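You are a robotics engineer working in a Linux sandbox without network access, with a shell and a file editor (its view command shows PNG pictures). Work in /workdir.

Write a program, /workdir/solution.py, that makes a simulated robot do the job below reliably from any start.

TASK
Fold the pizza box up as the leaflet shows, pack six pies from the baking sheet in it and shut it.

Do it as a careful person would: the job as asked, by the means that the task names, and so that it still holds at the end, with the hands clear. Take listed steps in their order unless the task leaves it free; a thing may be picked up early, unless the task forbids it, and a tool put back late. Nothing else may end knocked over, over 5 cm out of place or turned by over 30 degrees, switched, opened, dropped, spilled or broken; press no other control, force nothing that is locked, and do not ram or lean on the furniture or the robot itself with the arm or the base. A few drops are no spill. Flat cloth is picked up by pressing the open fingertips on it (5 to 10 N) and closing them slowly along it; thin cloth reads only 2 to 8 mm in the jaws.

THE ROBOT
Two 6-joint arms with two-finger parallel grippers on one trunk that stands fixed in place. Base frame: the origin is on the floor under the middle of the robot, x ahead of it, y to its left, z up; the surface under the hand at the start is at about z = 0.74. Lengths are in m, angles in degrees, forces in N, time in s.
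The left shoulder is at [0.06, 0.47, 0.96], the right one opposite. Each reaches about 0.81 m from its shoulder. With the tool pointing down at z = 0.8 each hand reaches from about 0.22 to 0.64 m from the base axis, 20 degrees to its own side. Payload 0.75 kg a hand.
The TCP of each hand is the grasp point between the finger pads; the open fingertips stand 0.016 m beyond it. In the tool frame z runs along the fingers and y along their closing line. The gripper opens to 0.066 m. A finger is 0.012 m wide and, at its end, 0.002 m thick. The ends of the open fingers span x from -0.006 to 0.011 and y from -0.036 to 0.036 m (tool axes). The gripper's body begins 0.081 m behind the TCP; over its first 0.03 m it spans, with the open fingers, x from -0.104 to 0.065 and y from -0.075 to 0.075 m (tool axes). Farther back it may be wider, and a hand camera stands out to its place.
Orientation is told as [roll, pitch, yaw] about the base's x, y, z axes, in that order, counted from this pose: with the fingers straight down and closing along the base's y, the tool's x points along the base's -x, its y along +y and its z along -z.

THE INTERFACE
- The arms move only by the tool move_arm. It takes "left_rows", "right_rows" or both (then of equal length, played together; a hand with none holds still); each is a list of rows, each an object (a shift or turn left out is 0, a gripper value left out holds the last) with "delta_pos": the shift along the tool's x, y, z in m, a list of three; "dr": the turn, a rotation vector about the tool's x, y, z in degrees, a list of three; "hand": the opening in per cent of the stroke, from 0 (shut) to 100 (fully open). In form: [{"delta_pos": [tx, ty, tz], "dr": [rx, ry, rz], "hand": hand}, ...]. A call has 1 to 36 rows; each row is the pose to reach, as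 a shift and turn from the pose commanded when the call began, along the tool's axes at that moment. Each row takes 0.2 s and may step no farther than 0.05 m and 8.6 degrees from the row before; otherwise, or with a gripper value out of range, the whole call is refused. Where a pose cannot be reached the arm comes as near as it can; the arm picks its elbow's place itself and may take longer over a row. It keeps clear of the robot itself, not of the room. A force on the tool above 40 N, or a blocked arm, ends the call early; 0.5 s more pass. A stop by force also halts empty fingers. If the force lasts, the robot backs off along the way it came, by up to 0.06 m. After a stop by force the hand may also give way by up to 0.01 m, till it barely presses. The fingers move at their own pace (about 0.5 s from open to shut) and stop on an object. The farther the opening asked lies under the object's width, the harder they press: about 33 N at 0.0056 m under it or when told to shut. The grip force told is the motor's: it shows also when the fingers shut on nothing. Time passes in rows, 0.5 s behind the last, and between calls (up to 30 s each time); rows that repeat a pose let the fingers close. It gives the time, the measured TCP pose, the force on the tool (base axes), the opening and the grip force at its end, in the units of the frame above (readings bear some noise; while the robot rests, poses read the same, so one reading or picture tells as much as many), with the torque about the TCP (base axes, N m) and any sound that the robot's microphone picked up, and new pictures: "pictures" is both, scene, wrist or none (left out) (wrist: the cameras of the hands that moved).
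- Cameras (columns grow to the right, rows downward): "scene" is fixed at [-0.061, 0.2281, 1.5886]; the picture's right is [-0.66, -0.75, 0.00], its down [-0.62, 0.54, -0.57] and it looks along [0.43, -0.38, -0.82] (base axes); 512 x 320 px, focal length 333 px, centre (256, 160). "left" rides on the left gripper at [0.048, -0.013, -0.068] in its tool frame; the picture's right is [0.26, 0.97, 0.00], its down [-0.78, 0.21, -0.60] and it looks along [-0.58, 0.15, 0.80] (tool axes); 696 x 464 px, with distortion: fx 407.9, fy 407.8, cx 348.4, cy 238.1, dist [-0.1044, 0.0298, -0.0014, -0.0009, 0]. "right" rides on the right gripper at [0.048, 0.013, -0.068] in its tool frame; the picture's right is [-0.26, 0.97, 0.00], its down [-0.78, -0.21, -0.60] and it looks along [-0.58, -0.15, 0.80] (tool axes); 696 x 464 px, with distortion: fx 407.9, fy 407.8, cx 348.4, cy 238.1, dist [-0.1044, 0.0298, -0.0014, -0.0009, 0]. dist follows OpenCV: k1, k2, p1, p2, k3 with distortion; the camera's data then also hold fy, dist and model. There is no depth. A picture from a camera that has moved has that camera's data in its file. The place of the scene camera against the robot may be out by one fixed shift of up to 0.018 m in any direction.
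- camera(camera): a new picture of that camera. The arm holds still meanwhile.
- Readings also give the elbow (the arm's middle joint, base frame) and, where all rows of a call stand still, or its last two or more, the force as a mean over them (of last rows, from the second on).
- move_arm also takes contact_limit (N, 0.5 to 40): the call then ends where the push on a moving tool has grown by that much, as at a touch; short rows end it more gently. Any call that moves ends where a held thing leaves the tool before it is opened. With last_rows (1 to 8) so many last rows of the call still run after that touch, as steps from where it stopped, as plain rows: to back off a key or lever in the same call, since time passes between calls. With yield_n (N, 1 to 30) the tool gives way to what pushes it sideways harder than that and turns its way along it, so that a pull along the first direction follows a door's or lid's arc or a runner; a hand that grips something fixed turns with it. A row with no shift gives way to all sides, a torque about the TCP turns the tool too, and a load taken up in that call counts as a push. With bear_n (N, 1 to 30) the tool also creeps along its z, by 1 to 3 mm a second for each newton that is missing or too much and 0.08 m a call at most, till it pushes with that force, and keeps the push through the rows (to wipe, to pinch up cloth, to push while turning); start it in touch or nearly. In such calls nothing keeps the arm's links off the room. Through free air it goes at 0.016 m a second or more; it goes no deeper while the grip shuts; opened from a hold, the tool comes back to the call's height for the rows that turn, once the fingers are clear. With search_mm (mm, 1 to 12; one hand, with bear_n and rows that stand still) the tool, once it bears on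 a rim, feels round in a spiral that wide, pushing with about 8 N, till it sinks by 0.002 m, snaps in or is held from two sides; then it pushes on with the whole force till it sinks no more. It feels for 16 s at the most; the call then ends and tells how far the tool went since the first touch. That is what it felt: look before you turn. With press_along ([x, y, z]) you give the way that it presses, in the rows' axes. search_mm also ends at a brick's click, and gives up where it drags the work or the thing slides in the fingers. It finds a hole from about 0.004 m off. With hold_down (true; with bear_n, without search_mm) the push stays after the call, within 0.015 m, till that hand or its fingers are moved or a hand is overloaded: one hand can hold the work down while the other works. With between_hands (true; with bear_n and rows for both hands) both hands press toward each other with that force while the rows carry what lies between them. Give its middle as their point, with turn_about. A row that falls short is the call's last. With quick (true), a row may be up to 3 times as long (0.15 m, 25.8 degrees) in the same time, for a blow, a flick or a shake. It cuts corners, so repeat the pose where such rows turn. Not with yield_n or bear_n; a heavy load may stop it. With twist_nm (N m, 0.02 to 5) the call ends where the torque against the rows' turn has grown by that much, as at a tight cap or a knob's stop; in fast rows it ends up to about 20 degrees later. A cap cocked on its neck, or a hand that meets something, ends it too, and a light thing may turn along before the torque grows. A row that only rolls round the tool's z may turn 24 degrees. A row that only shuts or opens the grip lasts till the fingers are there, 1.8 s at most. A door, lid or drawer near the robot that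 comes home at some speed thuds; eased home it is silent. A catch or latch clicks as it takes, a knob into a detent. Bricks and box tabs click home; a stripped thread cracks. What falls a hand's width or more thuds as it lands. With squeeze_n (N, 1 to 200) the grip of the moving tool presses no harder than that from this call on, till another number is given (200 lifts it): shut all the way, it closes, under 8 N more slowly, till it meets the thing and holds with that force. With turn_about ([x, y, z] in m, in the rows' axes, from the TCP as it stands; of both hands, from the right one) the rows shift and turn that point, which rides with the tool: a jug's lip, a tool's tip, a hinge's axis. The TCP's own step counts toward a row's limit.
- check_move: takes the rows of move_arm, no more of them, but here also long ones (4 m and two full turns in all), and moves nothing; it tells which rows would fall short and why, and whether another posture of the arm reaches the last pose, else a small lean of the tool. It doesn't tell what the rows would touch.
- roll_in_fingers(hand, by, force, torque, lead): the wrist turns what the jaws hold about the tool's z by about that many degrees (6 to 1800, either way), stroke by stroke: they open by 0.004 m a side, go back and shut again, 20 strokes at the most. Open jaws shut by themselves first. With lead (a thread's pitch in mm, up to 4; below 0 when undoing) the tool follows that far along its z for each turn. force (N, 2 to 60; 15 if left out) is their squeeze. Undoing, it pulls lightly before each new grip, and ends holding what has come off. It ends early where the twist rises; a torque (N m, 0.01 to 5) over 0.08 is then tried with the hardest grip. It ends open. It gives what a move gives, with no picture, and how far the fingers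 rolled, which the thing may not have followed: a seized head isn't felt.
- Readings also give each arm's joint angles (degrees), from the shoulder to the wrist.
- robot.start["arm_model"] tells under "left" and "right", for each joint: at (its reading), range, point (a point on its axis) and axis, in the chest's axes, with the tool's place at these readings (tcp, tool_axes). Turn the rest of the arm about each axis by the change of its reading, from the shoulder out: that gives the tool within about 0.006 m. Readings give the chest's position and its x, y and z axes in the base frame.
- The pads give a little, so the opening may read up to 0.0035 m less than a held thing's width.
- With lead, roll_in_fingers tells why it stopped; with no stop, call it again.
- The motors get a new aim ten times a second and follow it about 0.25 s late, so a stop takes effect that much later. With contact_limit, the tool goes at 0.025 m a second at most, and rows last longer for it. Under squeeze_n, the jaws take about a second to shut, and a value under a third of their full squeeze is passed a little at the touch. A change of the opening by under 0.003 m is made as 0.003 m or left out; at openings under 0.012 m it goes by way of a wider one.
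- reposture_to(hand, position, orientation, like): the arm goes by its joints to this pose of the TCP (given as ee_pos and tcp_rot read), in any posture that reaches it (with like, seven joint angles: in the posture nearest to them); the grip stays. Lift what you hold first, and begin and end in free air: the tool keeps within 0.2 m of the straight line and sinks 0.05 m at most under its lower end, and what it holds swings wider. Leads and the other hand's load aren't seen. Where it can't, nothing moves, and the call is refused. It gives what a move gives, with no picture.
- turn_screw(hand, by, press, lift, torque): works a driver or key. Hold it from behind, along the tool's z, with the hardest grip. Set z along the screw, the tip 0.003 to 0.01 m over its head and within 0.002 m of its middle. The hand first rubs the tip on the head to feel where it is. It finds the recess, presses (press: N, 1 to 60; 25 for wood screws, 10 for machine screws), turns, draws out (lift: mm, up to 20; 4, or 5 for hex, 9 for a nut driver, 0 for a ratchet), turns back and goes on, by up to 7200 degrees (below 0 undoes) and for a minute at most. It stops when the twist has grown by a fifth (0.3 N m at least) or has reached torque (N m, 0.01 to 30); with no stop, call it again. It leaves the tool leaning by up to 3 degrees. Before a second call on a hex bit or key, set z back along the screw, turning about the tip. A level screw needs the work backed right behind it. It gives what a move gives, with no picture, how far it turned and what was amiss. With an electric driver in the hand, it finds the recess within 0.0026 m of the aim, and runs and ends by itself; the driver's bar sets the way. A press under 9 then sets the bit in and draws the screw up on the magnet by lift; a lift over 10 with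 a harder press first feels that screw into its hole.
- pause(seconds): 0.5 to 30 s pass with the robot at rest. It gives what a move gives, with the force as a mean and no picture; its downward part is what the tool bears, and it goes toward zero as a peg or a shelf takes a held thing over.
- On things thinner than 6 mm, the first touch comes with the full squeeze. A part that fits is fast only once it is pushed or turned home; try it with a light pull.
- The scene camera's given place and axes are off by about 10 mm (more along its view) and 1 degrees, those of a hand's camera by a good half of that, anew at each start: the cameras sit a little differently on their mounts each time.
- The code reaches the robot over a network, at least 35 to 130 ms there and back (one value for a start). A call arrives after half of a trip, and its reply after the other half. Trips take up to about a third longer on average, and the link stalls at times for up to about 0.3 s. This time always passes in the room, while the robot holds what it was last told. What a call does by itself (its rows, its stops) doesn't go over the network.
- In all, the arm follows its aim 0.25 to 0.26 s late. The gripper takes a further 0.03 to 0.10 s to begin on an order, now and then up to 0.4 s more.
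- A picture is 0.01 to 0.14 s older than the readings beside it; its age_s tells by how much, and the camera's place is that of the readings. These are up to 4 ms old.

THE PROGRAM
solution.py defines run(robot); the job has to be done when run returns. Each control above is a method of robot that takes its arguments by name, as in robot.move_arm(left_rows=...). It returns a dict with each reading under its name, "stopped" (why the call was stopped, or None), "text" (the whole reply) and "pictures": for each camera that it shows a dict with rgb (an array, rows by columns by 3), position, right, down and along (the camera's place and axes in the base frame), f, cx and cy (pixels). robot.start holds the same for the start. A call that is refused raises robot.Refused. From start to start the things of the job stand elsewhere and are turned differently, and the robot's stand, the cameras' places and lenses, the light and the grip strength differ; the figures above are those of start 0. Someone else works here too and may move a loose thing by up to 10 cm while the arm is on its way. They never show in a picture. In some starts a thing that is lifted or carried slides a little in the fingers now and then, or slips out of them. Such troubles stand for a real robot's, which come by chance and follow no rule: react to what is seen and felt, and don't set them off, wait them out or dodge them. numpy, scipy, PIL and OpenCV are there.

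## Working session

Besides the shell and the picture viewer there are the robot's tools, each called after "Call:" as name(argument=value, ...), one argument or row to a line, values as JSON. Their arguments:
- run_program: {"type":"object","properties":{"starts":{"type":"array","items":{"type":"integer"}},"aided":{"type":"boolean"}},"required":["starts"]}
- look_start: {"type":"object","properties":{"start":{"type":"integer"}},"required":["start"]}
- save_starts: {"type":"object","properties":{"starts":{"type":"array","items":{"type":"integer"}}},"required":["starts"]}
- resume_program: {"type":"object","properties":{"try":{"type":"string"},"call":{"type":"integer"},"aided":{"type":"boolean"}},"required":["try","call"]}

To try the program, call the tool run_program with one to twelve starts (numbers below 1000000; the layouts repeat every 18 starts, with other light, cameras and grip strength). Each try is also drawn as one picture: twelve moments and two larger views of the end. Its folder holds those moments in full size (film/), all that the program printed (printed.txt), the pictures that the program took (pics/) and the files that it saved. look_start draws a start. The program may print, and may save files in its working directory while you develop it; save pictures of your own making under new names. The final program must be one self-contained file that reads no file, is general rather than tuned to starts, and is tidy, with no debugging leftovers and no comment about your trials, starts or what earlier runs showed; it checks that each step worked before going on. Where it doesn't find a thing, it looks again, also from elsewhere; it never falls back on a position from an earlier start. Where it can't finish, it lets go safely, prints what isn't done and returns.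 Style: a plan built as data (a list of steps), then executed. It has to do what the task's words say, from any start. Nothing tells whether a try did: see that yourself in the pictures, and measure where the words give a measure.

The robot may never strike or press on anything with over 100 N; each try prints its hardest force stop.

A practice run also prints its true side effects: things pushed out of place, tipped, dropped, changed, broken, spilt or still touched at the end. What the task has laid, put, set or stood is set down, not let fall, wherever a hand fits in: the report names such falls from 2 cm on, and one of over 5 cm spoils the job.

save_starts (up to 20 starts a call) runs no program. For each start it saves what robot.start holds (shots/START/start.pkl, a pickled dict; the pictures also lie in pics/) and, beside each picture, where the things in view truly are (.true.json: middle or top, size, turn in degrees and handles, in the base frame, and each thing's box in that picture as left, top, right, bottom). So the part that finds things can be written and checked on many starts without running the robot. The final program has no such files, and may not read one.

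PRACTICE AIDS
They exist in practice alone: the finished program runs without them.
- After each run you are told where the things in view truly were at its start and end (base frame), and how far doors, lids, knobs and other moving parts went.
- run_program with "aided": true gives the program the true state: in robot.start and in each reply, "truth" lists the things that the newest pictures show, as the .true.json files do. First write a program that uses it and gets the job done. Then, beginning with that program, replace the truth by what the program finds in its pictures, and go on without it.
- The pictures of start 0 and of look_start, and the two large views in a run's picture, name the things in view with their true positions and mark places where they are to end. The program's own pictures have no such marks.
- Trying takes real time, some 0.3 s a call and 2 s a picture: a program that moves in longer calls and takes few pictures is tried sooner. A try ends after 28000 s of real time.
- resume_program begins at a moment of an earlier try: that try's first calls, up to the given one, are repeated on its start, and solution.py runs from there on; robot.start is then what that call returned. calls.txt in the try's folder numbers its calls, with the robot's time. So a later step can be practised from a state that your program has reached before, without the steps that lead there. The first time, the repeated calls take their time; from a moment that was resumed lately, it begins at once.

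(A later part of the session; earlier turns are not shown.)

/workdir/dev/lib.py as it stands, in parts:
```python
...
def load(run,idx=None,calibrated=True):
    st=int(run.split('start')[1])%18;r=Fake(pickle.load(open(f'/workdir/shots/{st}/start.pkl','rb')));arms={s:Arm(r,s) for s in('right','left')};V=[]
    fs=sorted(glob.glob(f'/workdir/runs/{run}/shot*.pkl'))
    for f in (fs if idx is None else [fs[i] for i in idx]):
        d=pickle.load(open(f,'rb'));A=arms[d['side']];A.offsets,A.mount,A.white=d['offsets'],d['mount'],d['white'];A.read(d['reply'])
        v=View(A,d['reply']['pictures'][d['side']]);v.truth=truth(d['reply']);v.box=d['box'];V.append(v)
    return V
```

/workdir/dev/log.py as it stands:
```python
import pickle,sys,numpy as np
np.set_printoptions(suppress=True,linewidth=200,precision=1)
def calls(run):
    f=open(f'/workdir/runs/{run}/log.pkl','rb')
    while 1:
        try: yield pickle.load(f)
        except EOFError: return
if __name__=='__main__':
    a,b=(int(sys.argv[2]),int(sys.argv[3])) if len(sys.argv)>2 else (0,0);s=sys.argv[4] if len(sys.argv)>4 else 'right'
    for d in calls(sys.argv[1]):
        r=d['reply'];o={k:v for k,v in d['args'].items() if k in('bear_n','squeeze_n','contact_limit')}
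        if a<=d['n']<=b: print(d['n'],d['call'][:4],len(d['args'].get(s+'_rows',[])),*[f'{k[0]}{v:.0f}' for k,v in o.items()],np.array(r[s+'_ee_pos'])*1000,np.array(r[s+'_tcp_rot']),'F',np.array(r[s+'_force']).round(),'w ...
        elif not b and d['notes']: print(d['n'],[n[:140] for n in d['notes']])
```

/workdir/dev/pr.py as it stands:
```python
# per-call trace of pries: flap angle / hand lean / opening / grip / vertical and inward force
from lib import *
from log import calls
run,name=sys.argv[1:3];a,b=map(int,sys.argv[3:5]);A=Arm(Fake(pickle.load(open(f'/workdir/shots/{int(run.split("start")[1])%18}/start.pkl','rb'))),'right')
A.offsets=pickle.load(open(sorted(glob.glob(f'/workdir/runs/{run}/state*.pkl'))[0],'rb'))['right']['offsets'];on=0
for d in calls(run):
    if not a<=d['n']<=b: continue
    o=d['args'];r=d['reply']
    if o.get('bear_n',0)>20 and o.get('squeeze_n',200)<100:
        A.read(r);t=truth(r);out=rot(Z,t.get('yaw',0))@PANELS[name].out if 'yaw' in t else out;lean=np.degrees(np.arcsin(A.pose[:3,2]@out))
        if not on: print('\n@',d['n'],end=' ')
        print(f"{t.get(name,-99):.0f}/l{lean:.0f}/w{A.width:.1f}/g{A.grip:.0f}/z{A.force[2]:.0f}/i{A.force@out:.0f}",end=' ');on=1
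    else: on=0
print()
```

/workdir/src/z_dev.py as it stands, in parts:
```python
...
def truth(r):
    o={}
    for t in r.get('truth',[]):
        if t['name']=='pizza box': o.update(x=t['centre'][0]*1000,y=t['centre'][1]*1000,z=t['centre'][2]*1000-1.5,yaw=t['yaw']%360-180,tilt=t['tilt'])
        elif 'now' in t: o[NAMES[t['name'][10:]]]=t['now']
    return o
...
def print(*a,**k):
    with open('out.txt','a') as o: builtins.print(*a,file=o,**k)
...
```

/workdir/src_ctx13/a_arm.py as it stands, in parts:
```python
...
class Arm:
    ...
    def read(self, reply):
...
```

```bash
cd /workdir; f() { python3 dev/pr.py "$@" | sed 's/\/w/ /g;s/ \([0-9-]*\/l\)/|\1/g'; }; f 078_start36 'far side' 41 300; grep -n '^==' runs/078_start36/out.txt; f 078_start36 'near side' 400 660; python3 dev/log.py 078_start36 48 56 | cut -c1-200
```

```text
@ 54|0/l-2 64.0/g8/z19/i9|-0/l-2 64.0/g4/z19/i6|2/l-0 63.4/g8/z25/i14|1/l0 61.3/g0/z0/i-3 
@ 71|1/l-1 58.6/g7/z18/i9|-0/l-3 58.7/g4/z20/i2|2/l-0 58.4/g9/z23/i14|6/l3 55.5/g15/z24/i13|9/l6 55.4/g14/z23/i15|0/l8 44.0/g0/z28/i8 
@ 89|-0/l-2 62.7/g7/z19/i11|-0/l-3 62.6/g3/z21/i6|3/l-0 62.3/g9/z23/i16|1/l1 61.5/g0/z-0/i-4 
@ 105|1/l-2 62.9/g5/z21/i11|0/l-3 62.7/g5/z20/i9|2/l-1 61.5/g6/z25/i16|1/l1 43.9/g0/z31/i3 
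@ 121|1/l-2 62.6/g7/z19/i10|0/l-3 62.1/g2/z23/i4|3/l-1 59.8/g6/z25/i17|6/l2 59.0/g16/z26/i16|9/l5 57.8/g15/z24/i15|11/l8 56.9/g15/z22/i14|0/l11 43.7/g0/z24/i10 
@ 140|-0/l-2 63.3/g6/z22/i11|-0/l-2 63.3/g5/z20/i8|3/l-0 62.5/g7/z25/i17|6/l2 61.5/g16/z25/i13|9/l6 60.6/g16/z26/i13|0/l8 43.5/g0/z30/i5 
@ 158|0/l-2 63.7/g6/z21/i9|-0/l-2 63.4/g5/z19/i7|2/l-1 62.7/g8/z27/i14|5/l2 59.7/g15/z26/i13|9/l5 59.6/g14/z24/i14|13/l8 59.4/g14/z24/i14|0/l11 43.1/g0/z29/i3 
@ 194|0/l-2 62.1/g7/z22/i8|-0/l-3 62.1/g4/z18/i4|3/l-0 62.0/g9/z22/i16|6/l2 60.6/g16/z24/i14|9/l5 60.4/g15/z25/i14|12/l8 59.2/g14/z26/i13|16/l12 58.8/g14/z24/i15|1/l15 42.6/g0/z23/i8 
@ 216|1/l-2 61.7/g6/z21/i7|-0/l-3 61.7/g6/z18/i2|2/l-0 61.1/g9/z24/i13|6/l3 60.8/g16/z25/i15|10/l6 59.3/g16/z24/i15|12/l9 57.8/g15/z24/i15|2/l11 42.2/g0/z25/i9 
@ 235|2/l-2 62.9/g6/z20/i11|1/l-3 62.9/g4/z21/i8|3/l-1 61.7/g6/z26/i15|6/l2 60.5/g16/z27/i13|10/l5 59.5/g16/z25/i13|12/l8 58.0/g15/z25/i13|1/l10 42.3/g0/z30/i3 
@ 254|2/l-2 61.8/g6/z21/i11|1/l-3 61.6/g2/z21/i4|4/l-0 59.0/g8/z26/i15|6/l2 58.0/g16/z23/i15|10/l5 57.8/g15/z24/i15|13/l8 56.5/g16/z24/i15|16/l11 56.3/g15/z26/i13|2/l14 42.0/g0/z28/i8 
@ 274|2/l-2 63.3/g5/z21/i12|1/l-2 63.3/g4/z19/i5|3/l-1 62.3/g7/z25/i16|6/l2 60.1/g16/z25/i15|10/l5 59.8/g15/z24/i15|14/l8 59.6/g14/z25/i14|17/l11 58.8/g16/z24/i14|22/l15 58.5/g14/z25/i14|28/l20 58.0/g12/z26/i12|35/l26 57.2/g13/z26/i11|43/l33 55.7/g8/z20/i13|43/l41 47.6/g10/z26/i9|50/l48 47.6/g10/z31/i9 
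1:== survey @ 0 20:57
3:== move_box (368, -300, -2) (60, 45, 10) @ 29 20:58
7:== raise_flap far side 87 153 @ 41 20:59
103:== move_box (398, -320, 1) (23, 45, 10) @ 405 21:12
107:== raise_flap near side 24 @ 415 21:12
165:== raise_flap far wing 24 @ 662 21:20
176:== move_box (415, -320, 2) (23, 45, 10) @ 714 21:22
180:== raise_flap near wing 24 @ 724 21:22
190:== end @ 775

@ 425|0/l-2 62.1/g6/z22/i5|-0/l-3 62.1/g3/z32/i4|3/l-0 61.5/g8/z25/i13|1/l2 43.7/g0/z16/i4 
@ 441|1/l-2 61.2/g5/z20/i3|0/l-3 61.1/g5/z33/i3|4/l0 60.9/g9/z21/i8|7/l3 60.7/g15/z30/i13|11/l6 60.5/g15/z28/i16|0/l9 43.2/g0/z15/i7 
@ 459|0/l-2 63.5/g6/z19/i6|-0/l-3 63.5/g6/z28/i8|3/l0 63.4/g5/z24/i12|7/l3 63.1/g16/z25/i13|11/l6 62.9/g15/z31/i15|0/l8 43.5/g0/z7/i3 
@ 477|0/l-2 63.3/g7/z21/i6|-0/l-3 63.5/g4/z29/i8|3/l-0 63.3/g8/z27/i13|7/l3 62.9/g16/z26/i14|0/l4 65.8/g0/z1/i2 
@ 494|0/l-2 60.7/g7/z20/i5|-0/l-3 60.7/g3/z24/i3|3/l0 60.4/g9/z27/i13|7/l3 60.2/g16/z25/i14|0/l4 59.5/g0/z2/i0 
@ 513|0/l-2 59.0/g7/z23/i4|-0/l-3 59.3/g4/z28/i4|3/l-0 58.8/g9/z24/i10|7/l3 58.6/g16/z28/i14|11/l6 58.4/g15/z29/i15|0/l9 45.6/g0/z19/i10 
@ 531|0/l-2 62.3/g7/z22/i6|-0/l-3 62.4/g4/z22/i6|3/l-0 62.1/g9/z28/i13|7/l3 61.9/g16/z26/i12|10/l6 61.7/g15/z27/i14|14/l9 61.4/g14/z25/i14|2/l12 45.6/g0/z16/i4 
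@ 550|2/l-2 61.7/g7/z21/i5|1/l-3 61.5/g3/z29/i5|4/l-0 60.7/g7/z27/i14|6/l2 57.6/g15/z25/i11|10/l5 57.4/g15/z26/i13|13/l8 57.2/g14/z26/i14|16/l11 57.0/g12/z23/i13|3/l15 43.2/g0/z15/i6 
@ 588|3/l-2 62.5/g7/z17/i4|2/l-3 62.6/g3/z32/i7|5/l-0 62.3/g8/z26/i14|9/l2 55.7/g15/z28/i14|12/l6 55.5/g14/z22/i12|15/l8 53.9/g15/z26/i13|18/l11 53.7/g14/z27/i15|3/l15 43.6/g0/z23/i11 
@ 608|4/l-2 62.7/g7/z21/i7|2/l-3 62.9/g3/z23/i6|5/l-0 62.6/g9/z27/i13|8/l3 60.1/g15/z23/i9|12/l5 60.0/g15/z27/i14|16/l9 59.7/g14/z28/i15|17/l12 57.1/g15/z21/i11|21/l15 56.8/g14/z27/i15|27/l21 56.4/g12/z26/i14|7/l27 43.7/g0/z20/i11 
@ 643|8/l-2 60.7/g4/z19/i3|7/l-3 60.6/g3/z26/i3|10/l-0 60.3/g8/z23/i9|14/l3 60.0/g15/z28/i11|17/l6 59.8/g14/z26/i12|21/l9 59.5/g14/z25/i11|25/l12 59.1/g16/z27/i12|29/l16 58.7/g15/z27/i13|36/l21 58.0/g13/z26/i14|42/l27 54.9/g9/z23/i12|37/l34 47.9/g12/z25/i13|44/l40 47.9/g12/z22/i11|52/l48 47.6/g12/z24/i12 
48 move 1 [ 493.3 -228.9  758.7] [ 1.6  1.7 91. ] F [ 2.  2. -3.] w66.0 g0 
49 move 1 [ 491.2 -229.6  757.4] [ 1.9  1.7 91. ] F [ 8.  4. -4.] w66.0 g0 
50 move 4 b5 [ 489.9 -229.8  757.2] [ 1.9  1.4 91.3] F [3. 2. 3.] w66.0 g0 
51 move 4 b10 [ 490.  -229.9  757.2] [ 1.8  1.3 91.3] F [ 1.  0. 14.] w66.0 g0 
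52 move 4 b16 [ 489.7 -230.   757.2] [ 1.9  1.3 91.3] F [ 2. -1. 12.] w65.5 g0 
53 move 4 b21 [ 489.9 -230.2  757.1] [ 1.9  1.1 91.1] F [ 7.  2. 24.] w65.7 g0 
54 move 8 b21 s6 [ 489.2 -230.1  757.4] [ 2.1  1.2 91. ] F [ 9.  5. 19.] w64.0 g8 
55 move 3 b21 s4 [ 489.2 -230.2  757.3] [ 2.2  1.  91. ] F [ 6.  2. 19.] w64.0 g4 
56 move 6 b22 s8 [ 485.  -231.2  758.2] [ 0.3  1.1 90.8] F [14.  5. 25.] w63.4 g8 
```

```bash
cd /workdir/dev; cat > haz.py <<'E'
from lib import *
from log import calls
import re,collections,os
P=[]
for f in sorted(glob.glob('/workdir/runs/07[4-9]_start*/log.pkl')+glob.glob('/workdir/runs/08*_start*/log.pkl')):
    run=f.split('/')[3]
    if not glob.glob(f'/workdir/runs/{run}/state*.pkl'): continue
    txt=open(f'/workdir/runs/{run}/out.txt').read();marks=[(int(m[2]),m[1]) for m in re.finditer(r'== (.*) @ (\d+)',txt)]
    cur=None
    for d in calls(run):
        o=d['args'];r=d['reply'];step=[k for n,k in marks if n<d['n']][-1]
        m=re.match(r'raise_flap (far side|near side|far wing|near wing|flap)',step)
        if m and o.get('bear_n',0)>20 and o.get('squeeze_n',200)<100:
            t=truth(r)
            if cur is None: cur=[];P.append((run,m[1],cur))
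            cur.append(dict(a=t.get(m[1],np.nan),w=r['right_gripper_width']*1000,g=r['right_grip_force'],s=o['squeeze_n'],z=r['right_force'][2],stop=bool(r['stopped']),rows=len(o['right_rows']),x=t.get('x',np.nan),y=t.get('y',np.nan),F=r['right_force']))
        else: cur=None
pickle.dump(P,open('haz.pkl','wb'));print(len(P))
E
python3 haz.py; python3 - <<'E'
import pickle,collections,numpy as np
P=pickle.load(open('haz.pkl','rb'))
def table(key):
    H=collections.defaultdict(lambda:[0,0])
    for run,name,c in P:
        if len(c)<3 or not c[0]['a']<14: continue
        a0=c[0]['a']
        for i in range(3,len(c)):
            p,q=c[i-1],c[i]
            if q['stop'] or np.isnan(q['a']): break
            slip=q['g']<3.5 and q['a']<p['a']
            k=key(run,name,c,i,a0)
            if k is not None: H[k][1]+=1;H[k][0]+=slip
            if slip: break
    for k in sorted(H): print('  ',k,'%d/%d %.2f'%(*H[k],H[k][0]/H[k][1]))
crit=lambda c,i,a0:c[i-1]['a']-a0>5 and c[i-1]['a']<30
print('by elastic');table(lambda r,n,c,i,a0:int((c[i-1]['a']-a0)//4*4))
print('by name');table(lambda r,n,c,i,a0:n if crit(c,i,a0) else None)
print('by squeeze');table(lambda r,n,c,i,a0:('side' in n,int(c[i]['s']//2*2)) if crit(c,i,a0) and n!='flap' else None)
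print('groove');table(lambda r,n,c,i,a0:(c[i-1]['w']<(49 if 'side' in n else 42)) if crit(c,i,a0) and n!='flap' else None)
print('z');table(lambda r,n,c,i,a0:int(c[i-1]['z']//3*3) if crit(c,i,a0) and n!='flap' else None)
print('start');table(lambda r,n,c,i,a0:r if crit(c,i,a0) and n!='flap' else None)
E
```

```text
454
by elastic
   -4 0/19 0.00
   0 3/284 0.01
   4 0/259 0.00
   8 13/278 0.05
   12 32/255 0.13
   16 16/180 0.09
   20 21/154 0.14
   24 9/89 0.10
   28 10/88 0.11
   32 13/76 0.17
   36 16/59 0.27
   40 1/48 0.02
   44 1/31 0.03
   48 0/17 0.00
   52 0/9 0.00
by name
   far side 31/354 0.09
   far wing 10/154 0.06
   flap 0/70 0.00
   near side 40/420 0.10
   near wing 14/156 0.09
by squeeze
   (False, 10) 0/1 0.00
   (False, 12) 5/28 0.18
   (False, 14) 12/119 0.10
   (False, 16) 3/109 0.03
   (False, 18) 4/39 0.10
   (False, 20) 0/14 0.00
   (True, 8) 0/1 0.00
   (True, 10) 3/9 0.33
   (True, 12) 13/74 0.18
   (True, 14) 34/217 0.16
   (True, 16) 14/234 0.06
   (True, 18) 6/154 0.04
   (True, 20) 1/85 0.01
groove
   False 95/1032 0.09
   True 0/52 0.00
z
   12 0/1 0.00
   15 0/5 0.00
   18 3/22 0.14
   21 20/294 0.07
   24 51/511 0.10
   27 20/231 0.09
   30 1/19 0.05
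   33 0/1 0.00
start
   074_start11 6/32 0.19
   074_start14 1/10 0.10
   074_start2 2/19 0.11
   074_start5 1/3 0.33
   075_start1 0/12 0.00
   075_start11 3/25 0.12
   075_start13 9/63 0.14
   075_start14 0/15 0.00
   075_start16 1/25 0.04
   075_start2 2/24 0.08
   075_start5 1/15 0.07
   075_start7 0/19 0.00
   076_start1 0/12 0.00
   076_start11 1/25 0.04
   076_start13 5/52 0.10
   076_start14 0/26 0.00
   076_start17 0/12 0.00
   076_start3 3/36 0.08
   076_start4 4/44 0.09
   076_start6 2/20 0.10
   076_start9 1/21 0.05
   077_start13 4/52 0.08
   077_start17 1/29 0.03
   077_start19 0/12 0.00
   077_start23 1/29 0.03
   077_start25 5/71 0.07
   077_start27 3/41 0.07
   077_start28 2/35 0.06
   077_start29 0/24 0.00
   077_start3 6/47 0.13
   077_start30 4/48 0.08
   077_start34 5/47 0.11
   077_start6 1/29 0.03
   078_start36 16/68 0.24
   078_start49 5/42 0.12
```

```bash
cd /workdir; ls; wc src/*
```

```text
build.sh
dev
exp
pics
runs
shots
solution.py
src
src_ctx10
src_ctx11
src_ctx12
src_ctx13
start0
  313  1741 14151 src/a_arm.py
  274  1941 15183 src/b_box.py
  104   746  6015 src/c_cal.py
  717  4652 37117 src/d_job.py
   80   379  5473 src/z_dev.py
 1488  9459 77939 total
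Hand cam mount truly off by up to 13 mm (calibrate from fingertips in picture); joint offsets up to 5 deg; offsets-only model leaves ~1.2mm/0.2deg.
dev/flat.py: outline of blank + edge fit (works). runs/003_start{0,7,2}/log.pkl: calibration pictures (last 4: opening 75,50,25,0)
```

```bash
cd /workdir; cat src/a_arm.py
```

```text
"""Fold a pizza box as its leaflet shows, pack six pies in it and shut it."""
from contextlib import suppress

import cv2
import numpy as np
from scipy.ndimage import gaussian_filter1d, map_coordinates, minimum_filter1d
from scipy.optimize import least_squares
from scipy.spatial.transform import Rotation as Rot

# ------------------------------------------------------------------ geometry
# Lengths are in mm, angles in degrees, forces in N; poses are 4 x 4 matrices.

X, Y, Z = np.eye(3)
inv, norm = np.linalg.inv, np.linalg.norm


def rot(axis, degrees):
    t = np.radians(degrees)
    k = np.array([[0, -axis[2], axis[1]], [axis[2], 0, -axis[0]], [-axis[1], axis[0], 0]])
    return np.eye(3) + np.sin(t) * k + (1 - np.cos(t)) * k @ k


def pose(rotation=None, place=(0, 0, 0)):
    T = np.eye(4)
    T[:3, 3] = place
    if rotation is not None:
        T[:3, :3] = rotation
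    return T


def shift(x=0., y=0., z=0.):
    return pose(place=(x, y, z))


def turn(axis, degrees):
    return pose(rot(axis, degrees))


def about(point, axis, degrees):
    return shift(*point) @ turn(axis, degrees) @ shift(*-point)


def ramp(count):
    return np.arange(1, count + 1) / count


def rotvec(rotation):
    return Rot.from_matrix(rotation[:3, :3]).as_rotvec(degrees=True)


def twist(v):
    return pose(Rot.from_rotvec(v[:3], degrees=True).as_matrix(), v[3:])


def carry(T, points):
    return np.asarray(points, float) @ T[:3, :3].T + T[:3, 3]


def between(A, B, t):
    turned = Rot.from_rotvec(t * rotvec(A[:3, :3].T @ B[:3, :3]), degrees=True).as_matrix()
    return pose(A[:3, :3] @ turned, A[:3, 3] + t * (B[:3, 3] - A[:3, 3]))


def apart(A, B):
    return norm(A[:3, 3] - B[:3, 3]), norm(rotvec(A[:3, :3].T @ B[:3, :3]))


def yaw_of(T):
    return np.degrees(np.arctan2(T[1, 0], T[0, 0]))


def wrap(degrees):
    return (degrees + 180) % 360 - 180


def unit(v):
    return v / np.maximum(norm(v, axis=-1, keepdims=True), 1e-9)


class Trouble(Exception):
    """A step did not come out as it should."""


# ------------------------------------------------------------------ the arms

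DOWN = pose(np.diag([-1., 1, -1]))      # fingers down, closing along y, camera looking along +x
TIP = shift(3.5, 0, 16)                 # the point between the fingertips, in the tool frame
STROKE = 66.
STILL = (np.eye(4), None)               # a step that moves neither hand nor fingers
JOINTS = [0, 1, 3, 4, 5, 6]
STIFFNESS = np.array([2.5, 4.6, 3.8, .9, 1.4, .2])      # N m per degree


def hand_at(x, y, z, yaw=0., pitch=0., roll=0.):
    return shift(x, y, z) @ turn(Z, yaw) @ turn(Y, pitch) @ turn(X, roll) @ DOWN


def row(motion, width):
    hand = {} if width is None else {'hand': float(np.clip(100 * width / STROKE, 0, 100))}
    return {'delta_pos': (motion[:3, 3] / 1000).tolist(), 'dr': rotvec(motion).tolist(), **hand}


def drive(courses, **options):
    """Play the courses of one or both arms. False if the robot stopped on the way."""
    count, robot = max(map(len, courses.values())), next(iter(courses)).robot
    for first in range(0, count, 36):
        parts = {arm: (course + course[-1:] * count)[first:min(first + 36, count)] for arm, course in courses.items()}
        reply = robot.move_arm(**{arm.side + '_rows': arm.rows(part) for arm, part in parts.items()}, **options)
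        for arm, part in parts.items():
            arm.read(reply)
            arm.command = part[-1][0]
            if reply['stopped'] or arm.short:
                arm.command, arm.aim = arm.q.copy(), arm.q.copy()
        if reply['stopped'] or arm.short:
            return False
    return True


class Arm:
    """One arm. Poses are those of the point between its fingertips."""

    def __init__(self, robot, side):
        self.robot, self.side = robot, side
        model, chest = robot.start['arm_model'][side], np.array([0, 0, 960.])
        self.axes = unit(np.array(model['axis'], float)[JOINTS])
        self.points = np.array(model['point'])[JOINTS] * 1000 + chest
        self.at = np.array(model['at'])[JOINTS]
        self.range = np.array(model['range'])[JOINTS]
        tool = Rot.from_matrix(np.array(model['tool_axes']).T).as_matrix()
        self.tip = pose(tool, np.array(model['tcp']) * 1000 + chest) @ TIP
        self.offsets = np.zeros(6)      # true joint angles less their readings
        self.clicks = 0                 # how many have been heard
        self.read(robot.start)
        shot = robot.start['pictures'][side]
        lens = Rot.from_matrix(np.c_[shot['right'], shot['down'], shot['along']]).as_matrix()
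        self.mount = inv(self.pose) @ pose(lens, np.array(shot['position']) * 1000)     # camera on the hand
        self.white = np.ones(3)         # how this camera sees grey
        self.command, self.aim = self.q.copy(), self.q.copy()
        self.sense, self.bias, self.lead = np.zeros(6), np.zeros(6), np.zeros(6)
        self.band = np.array([.16, .7, .4, .12, .25, .14])      # dead band of each joint
        self.doubt = np.array([np.diag([.09, (.3 * b) ** 2]) for b in self.band])

    def forward(self, q, jacobian=False):
        R, t, points, axes = np.eye(3), np.zeros(3), [], []
        for axis, point, angle in zip(self.axes, self.points, q - self.at):
            points.append(R @ point + t)
            axes.append(R @ axis)
            r = rot(axis, angle)
            t, R = t + R @ (point - r @ point), R @ r
        T = pose(R, t) @ self.tip
        if not jacobian:
            return T
        return T, np.r_[np.cross(axes, T[:3, 3] - np.array(points)).T / 1000, np.array(axes).T]

    def inverse(self, T, q):
        for _ in range(40):
            U, J = self.forward(q, True)
            error = np.r_[(T[:3, 3] - U[:3, 3]) / 1000, np.radians(rotvec(T[:3, :3] @ U[:3, :3].T))]
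            if abs(error).max() < 1e-5:
                break
            step = np.degrees(np.linalg.solve(J.T @ J + 1e-5 * np.eye(6), J.T @ error))
            q = q + step * min(1, 20 / abs(step).max())
        return q

    def posture(self, T):
        """The elbow-up joint angles for a pose, or None where it is out of reach."""
        mirror = 1 if self.side == 'right' else -1
        waist = np.degrees(np.arctan2(*(T[:2, 3] - self.points[0, :2])[::-1]))
        q = self.inverse(T, np.array([mirror * waist, 20, 90, 0, 70, mirror * wrap(waist - yaw_of(T @ DOWN))]))
        read = q - self.offsets
        free = (read > self.range[:, 0] + 3).all() and (read < self.range[:, 1] - 3).all() and q[2] > 24
        return q if free and apart(self.forward(q), T)[0] < .5 else None

    def read(self, reply):
        side = self.side
        tool = Rot.from_euler('xyz', reply[side + '_tcp_rot'], degrees=True).as_matrix() @ DOWN[:3, :3]
        T = pose(tool, np.array(reply[side + '_ee_pos']) * 1000) @ TIP
        self.q = self.inverse(T, np.array(reply[side + '_joint angles'])[JOINTS])
        self.width, self.grip = reply[side + '_gripper_width'] * 1000, reply[side + '_grip_force']
        self.force, self.reply = np.array(reply[side + '_force']), reply
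        self.short = 'out of reach' in reply.get('text', '')
        self.clicks += sum(line.count('click') for line in reply.get('text', '').split('\n') if line.startswith('heard'))
        if reply.get('stopped'):
            self.lead = np.zeros(6)

    @property
    def pose(self):
        return self.forward(self.q + self.offsets)

    @property
    def goal(self):
        return self.forward(self.aim + self.offsets)

    def rows(self, commands):
        """Joint commands, each with an opening, as the rows of a call."""
        back = TIP @ inv(self.forward(self.command))
        return [row(back @ self.forward(q) @ inv(TIP), width) for q, width in commands]

    def course(self, stops, step=25., angle=6.):
        """Commands through stops (pose, opening, force that the fingertips exert) that allow for give and friction."""
        A, before, commands = self.goal, self.command, []
        for T, width, force in stops:
            far, turned = apart(A, T)
            for t in ramp(int(max(far / step, turned / angle)) + 1):
                q = self.inverse(between(A, T, t), self.aim + self.offsets) - self.offsets
                self.sense = np.clip(self.sense + (q - self.aim) / .06, -1, 1)
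                self.aim = q
                give = 0 if force is None else self.forward(q, True)[1][:len(force)].T @ force / STIFFNESS
                command = q + self.bias + self.band * self.sense + give
                far, turned = apart(self.forward(before) @ inv(TIP), self.forward(command) @ inv(TIP))
                commands += [(before + (command - before) * k, width) for k in ramp(int(max(far / 45, turned / 8)) + 1)]
                before = command
            A = T
        return commands

    def follow(self, stops, step=25., angle=6., **options):
        return drive({self: self.course(stops, step, angle)}, **options)

    def travel(self, poses, width=None, **options):
        """Go through poses in free air, and learn the joints' lag from where the arm comes to rest."""
        self.aim, start = self.q.copy(), self.q.copy()
        if not self.follow([(T, width, None) for T in poses], **options):
            return False
        for j in range(6):
            far = min(abs(self.aim[j] - start[j]), 20)
            self.doubt[j] += np.diag([.0009 + .0006 * far, .0002 * far * self.band[j]])
            if abs(self.sense[j]) == 1:
                h = np.array([1, self.sense[j]])
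                gain = self.doubt[j] @ h / (h @ self.doubt[j] @ h + (.06 + .005 * far) ** 2)
                change = gain * np.clip(self.aim[j] - self.q[j], -1.5, 1.5)
                self.bias[j] = np.clip(self.bias[j] + change[0], -1.5, 1.5)
                self.band[j] = np.clip(self.band[j] + change[1], .05, 1.3)
                self.doubt[j] -= np.outer(gain, h @ self.doubt[j])
        return True

    def settle(self, T, width=None, within=2., **options):
        for _ in range(5):
            if not self.travel([T], width, **options):
                return False
            far, turned = apart(self.pose, T)
            if far < within and turned < within * .4:
                break
        return True

    def swing(self, T):
        """Go by the joints to a pose in free air; this also makes the commanded pose known exactly."""
        q = self.posture(T)
        if q is None:
            raise Trouble('a pose is out of reach')
        q = q - self.offsets
        T = self.forward(q) @ inv(TIP)
        angles = Rot.from_matrix((T @ DOWN)[:3, :3]).as_euler('xyz', degrees=True)
        for _ in range(3):
            self.read(self.robot.reposture_to(hand=self.side, position=(T[:3, 3] / 1000).tolist(),
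                                              orientation=angles.tolist(), like=np.insert(q, 2, 0).tolist()))
            if not self.reply['stopped']:
                self.command, self.aim, self.sense, self.lead = q, self.q.copy(), np.zeros(6), np.zeros(6)
                return
        raise Trouble('the arm is blocked')

    def nudge(self, steps, **options):
        """Play steps (motion in the room, opening) from wherever the arm is told to be, also in contact."""
        tool = self.pose @ inv(TIP)
        rows = [row(inv(tool) @ motion @ tool, width) for motion, width in steps]
        self.read(self.robot.move_arm(**{self.side + '_rows': rows}, **options))
        return not self.reply['stopped']

    def leading(self, load, steps, axes):
        """Add to steps what the soft joints need for the fingertips to exert that load without straying."""
        J = self.forward(self.q, True)[1]
        lead = J @ (J[:3].T @ load / STIFFNESS) * np.r_[[1000 * np.radians(1)] * 3, 1, 1, 1]
        change, self.lead, tips = (lead - self.lead) * axes, lead, self.pose[:3, 3]
        parts = np.minimum(np.arange(1, len(steps) + 1) / 3, 1)[:, None] * np.roll(change, 3)
        return [(shift(*tips) @ twist(part) @ shift(*-tips) @ motion, width) for part, (motion, width) in zip(parts, steps)]

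    def bear(self, force, steps, side=np.zeros(3), **options):
        """Play steps while the hand keeps pressing down, and sideways with that force."""
        return self.nudge(self.leading(side - force * Z, steps, [1, 1, 0, 1, 1, 1]), bear_n=force, hold_down=True,
                          press_along=(-self.pose[2, :3]).tolist(), **options)

    def press(self, force, side=np.zeros(3)):
        """Come to bear with that force in stages, as the arm overshoots where it is stiff."""
        for stage in np.linspace(5, force, int(force / 6) + 1):
            self.bear(stage, [STILL] * 4, side * stage / force)

    def pivot(self, force, sign, axis, degrees, width=None):
        """Keep one fingertip pressed on its spot while the hand turns about it and the jaws go to a width."""
        goal = rot(axis, degrees) @ self.pose[:3, :3]
        for _ in range(3):
            degrees = rotvec(goal @ self.pose[:3, :3].T) @ axis
            tip, way, change = self.finger(sign), -sign * self.pose[:3, 1], 0 if width is None else width - self.width
            share = .5 + .2 * abs(way[2]) * -np.sign(change)     # a leaning hand must not lift the fingertip
            steps = [(about(tip, axis, degrees * t) @ shift(*way * change * share * t), width and self.width + change * t)
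                     for t in ramp(int(max(abs(degrees) / 3.5, abs(change) / 3.2)) + 1)]
            if self.bear(force, steps + steps[-1:], squeeze_n=200):
                return
            self.bear(.6 * force, [STILL] * 3)

    def ease(self, steps):
        """Stop pressing in the course of these steps."""
        self.nudge(self.leading(np.zeros(3), steps, 1), squeeze_n=200)

    def rise(self, height, width=None, **options):
        count = int(height / 22) + 1
        self.nudge([(shift(z=height * (i + 1) / count), width) for i in range(count)], **options)

    def finger(self, sign):
        """Where the tip of one finger is."""
        return carry(self.pose, [0, sign * self.width / 2, 0])

    def shoot(self, width=STROKE):
        self.nudge([(shift(), width)], pictures='wrist', squeeze_n=200)
        return self.reply['pictures'][self.side]
```

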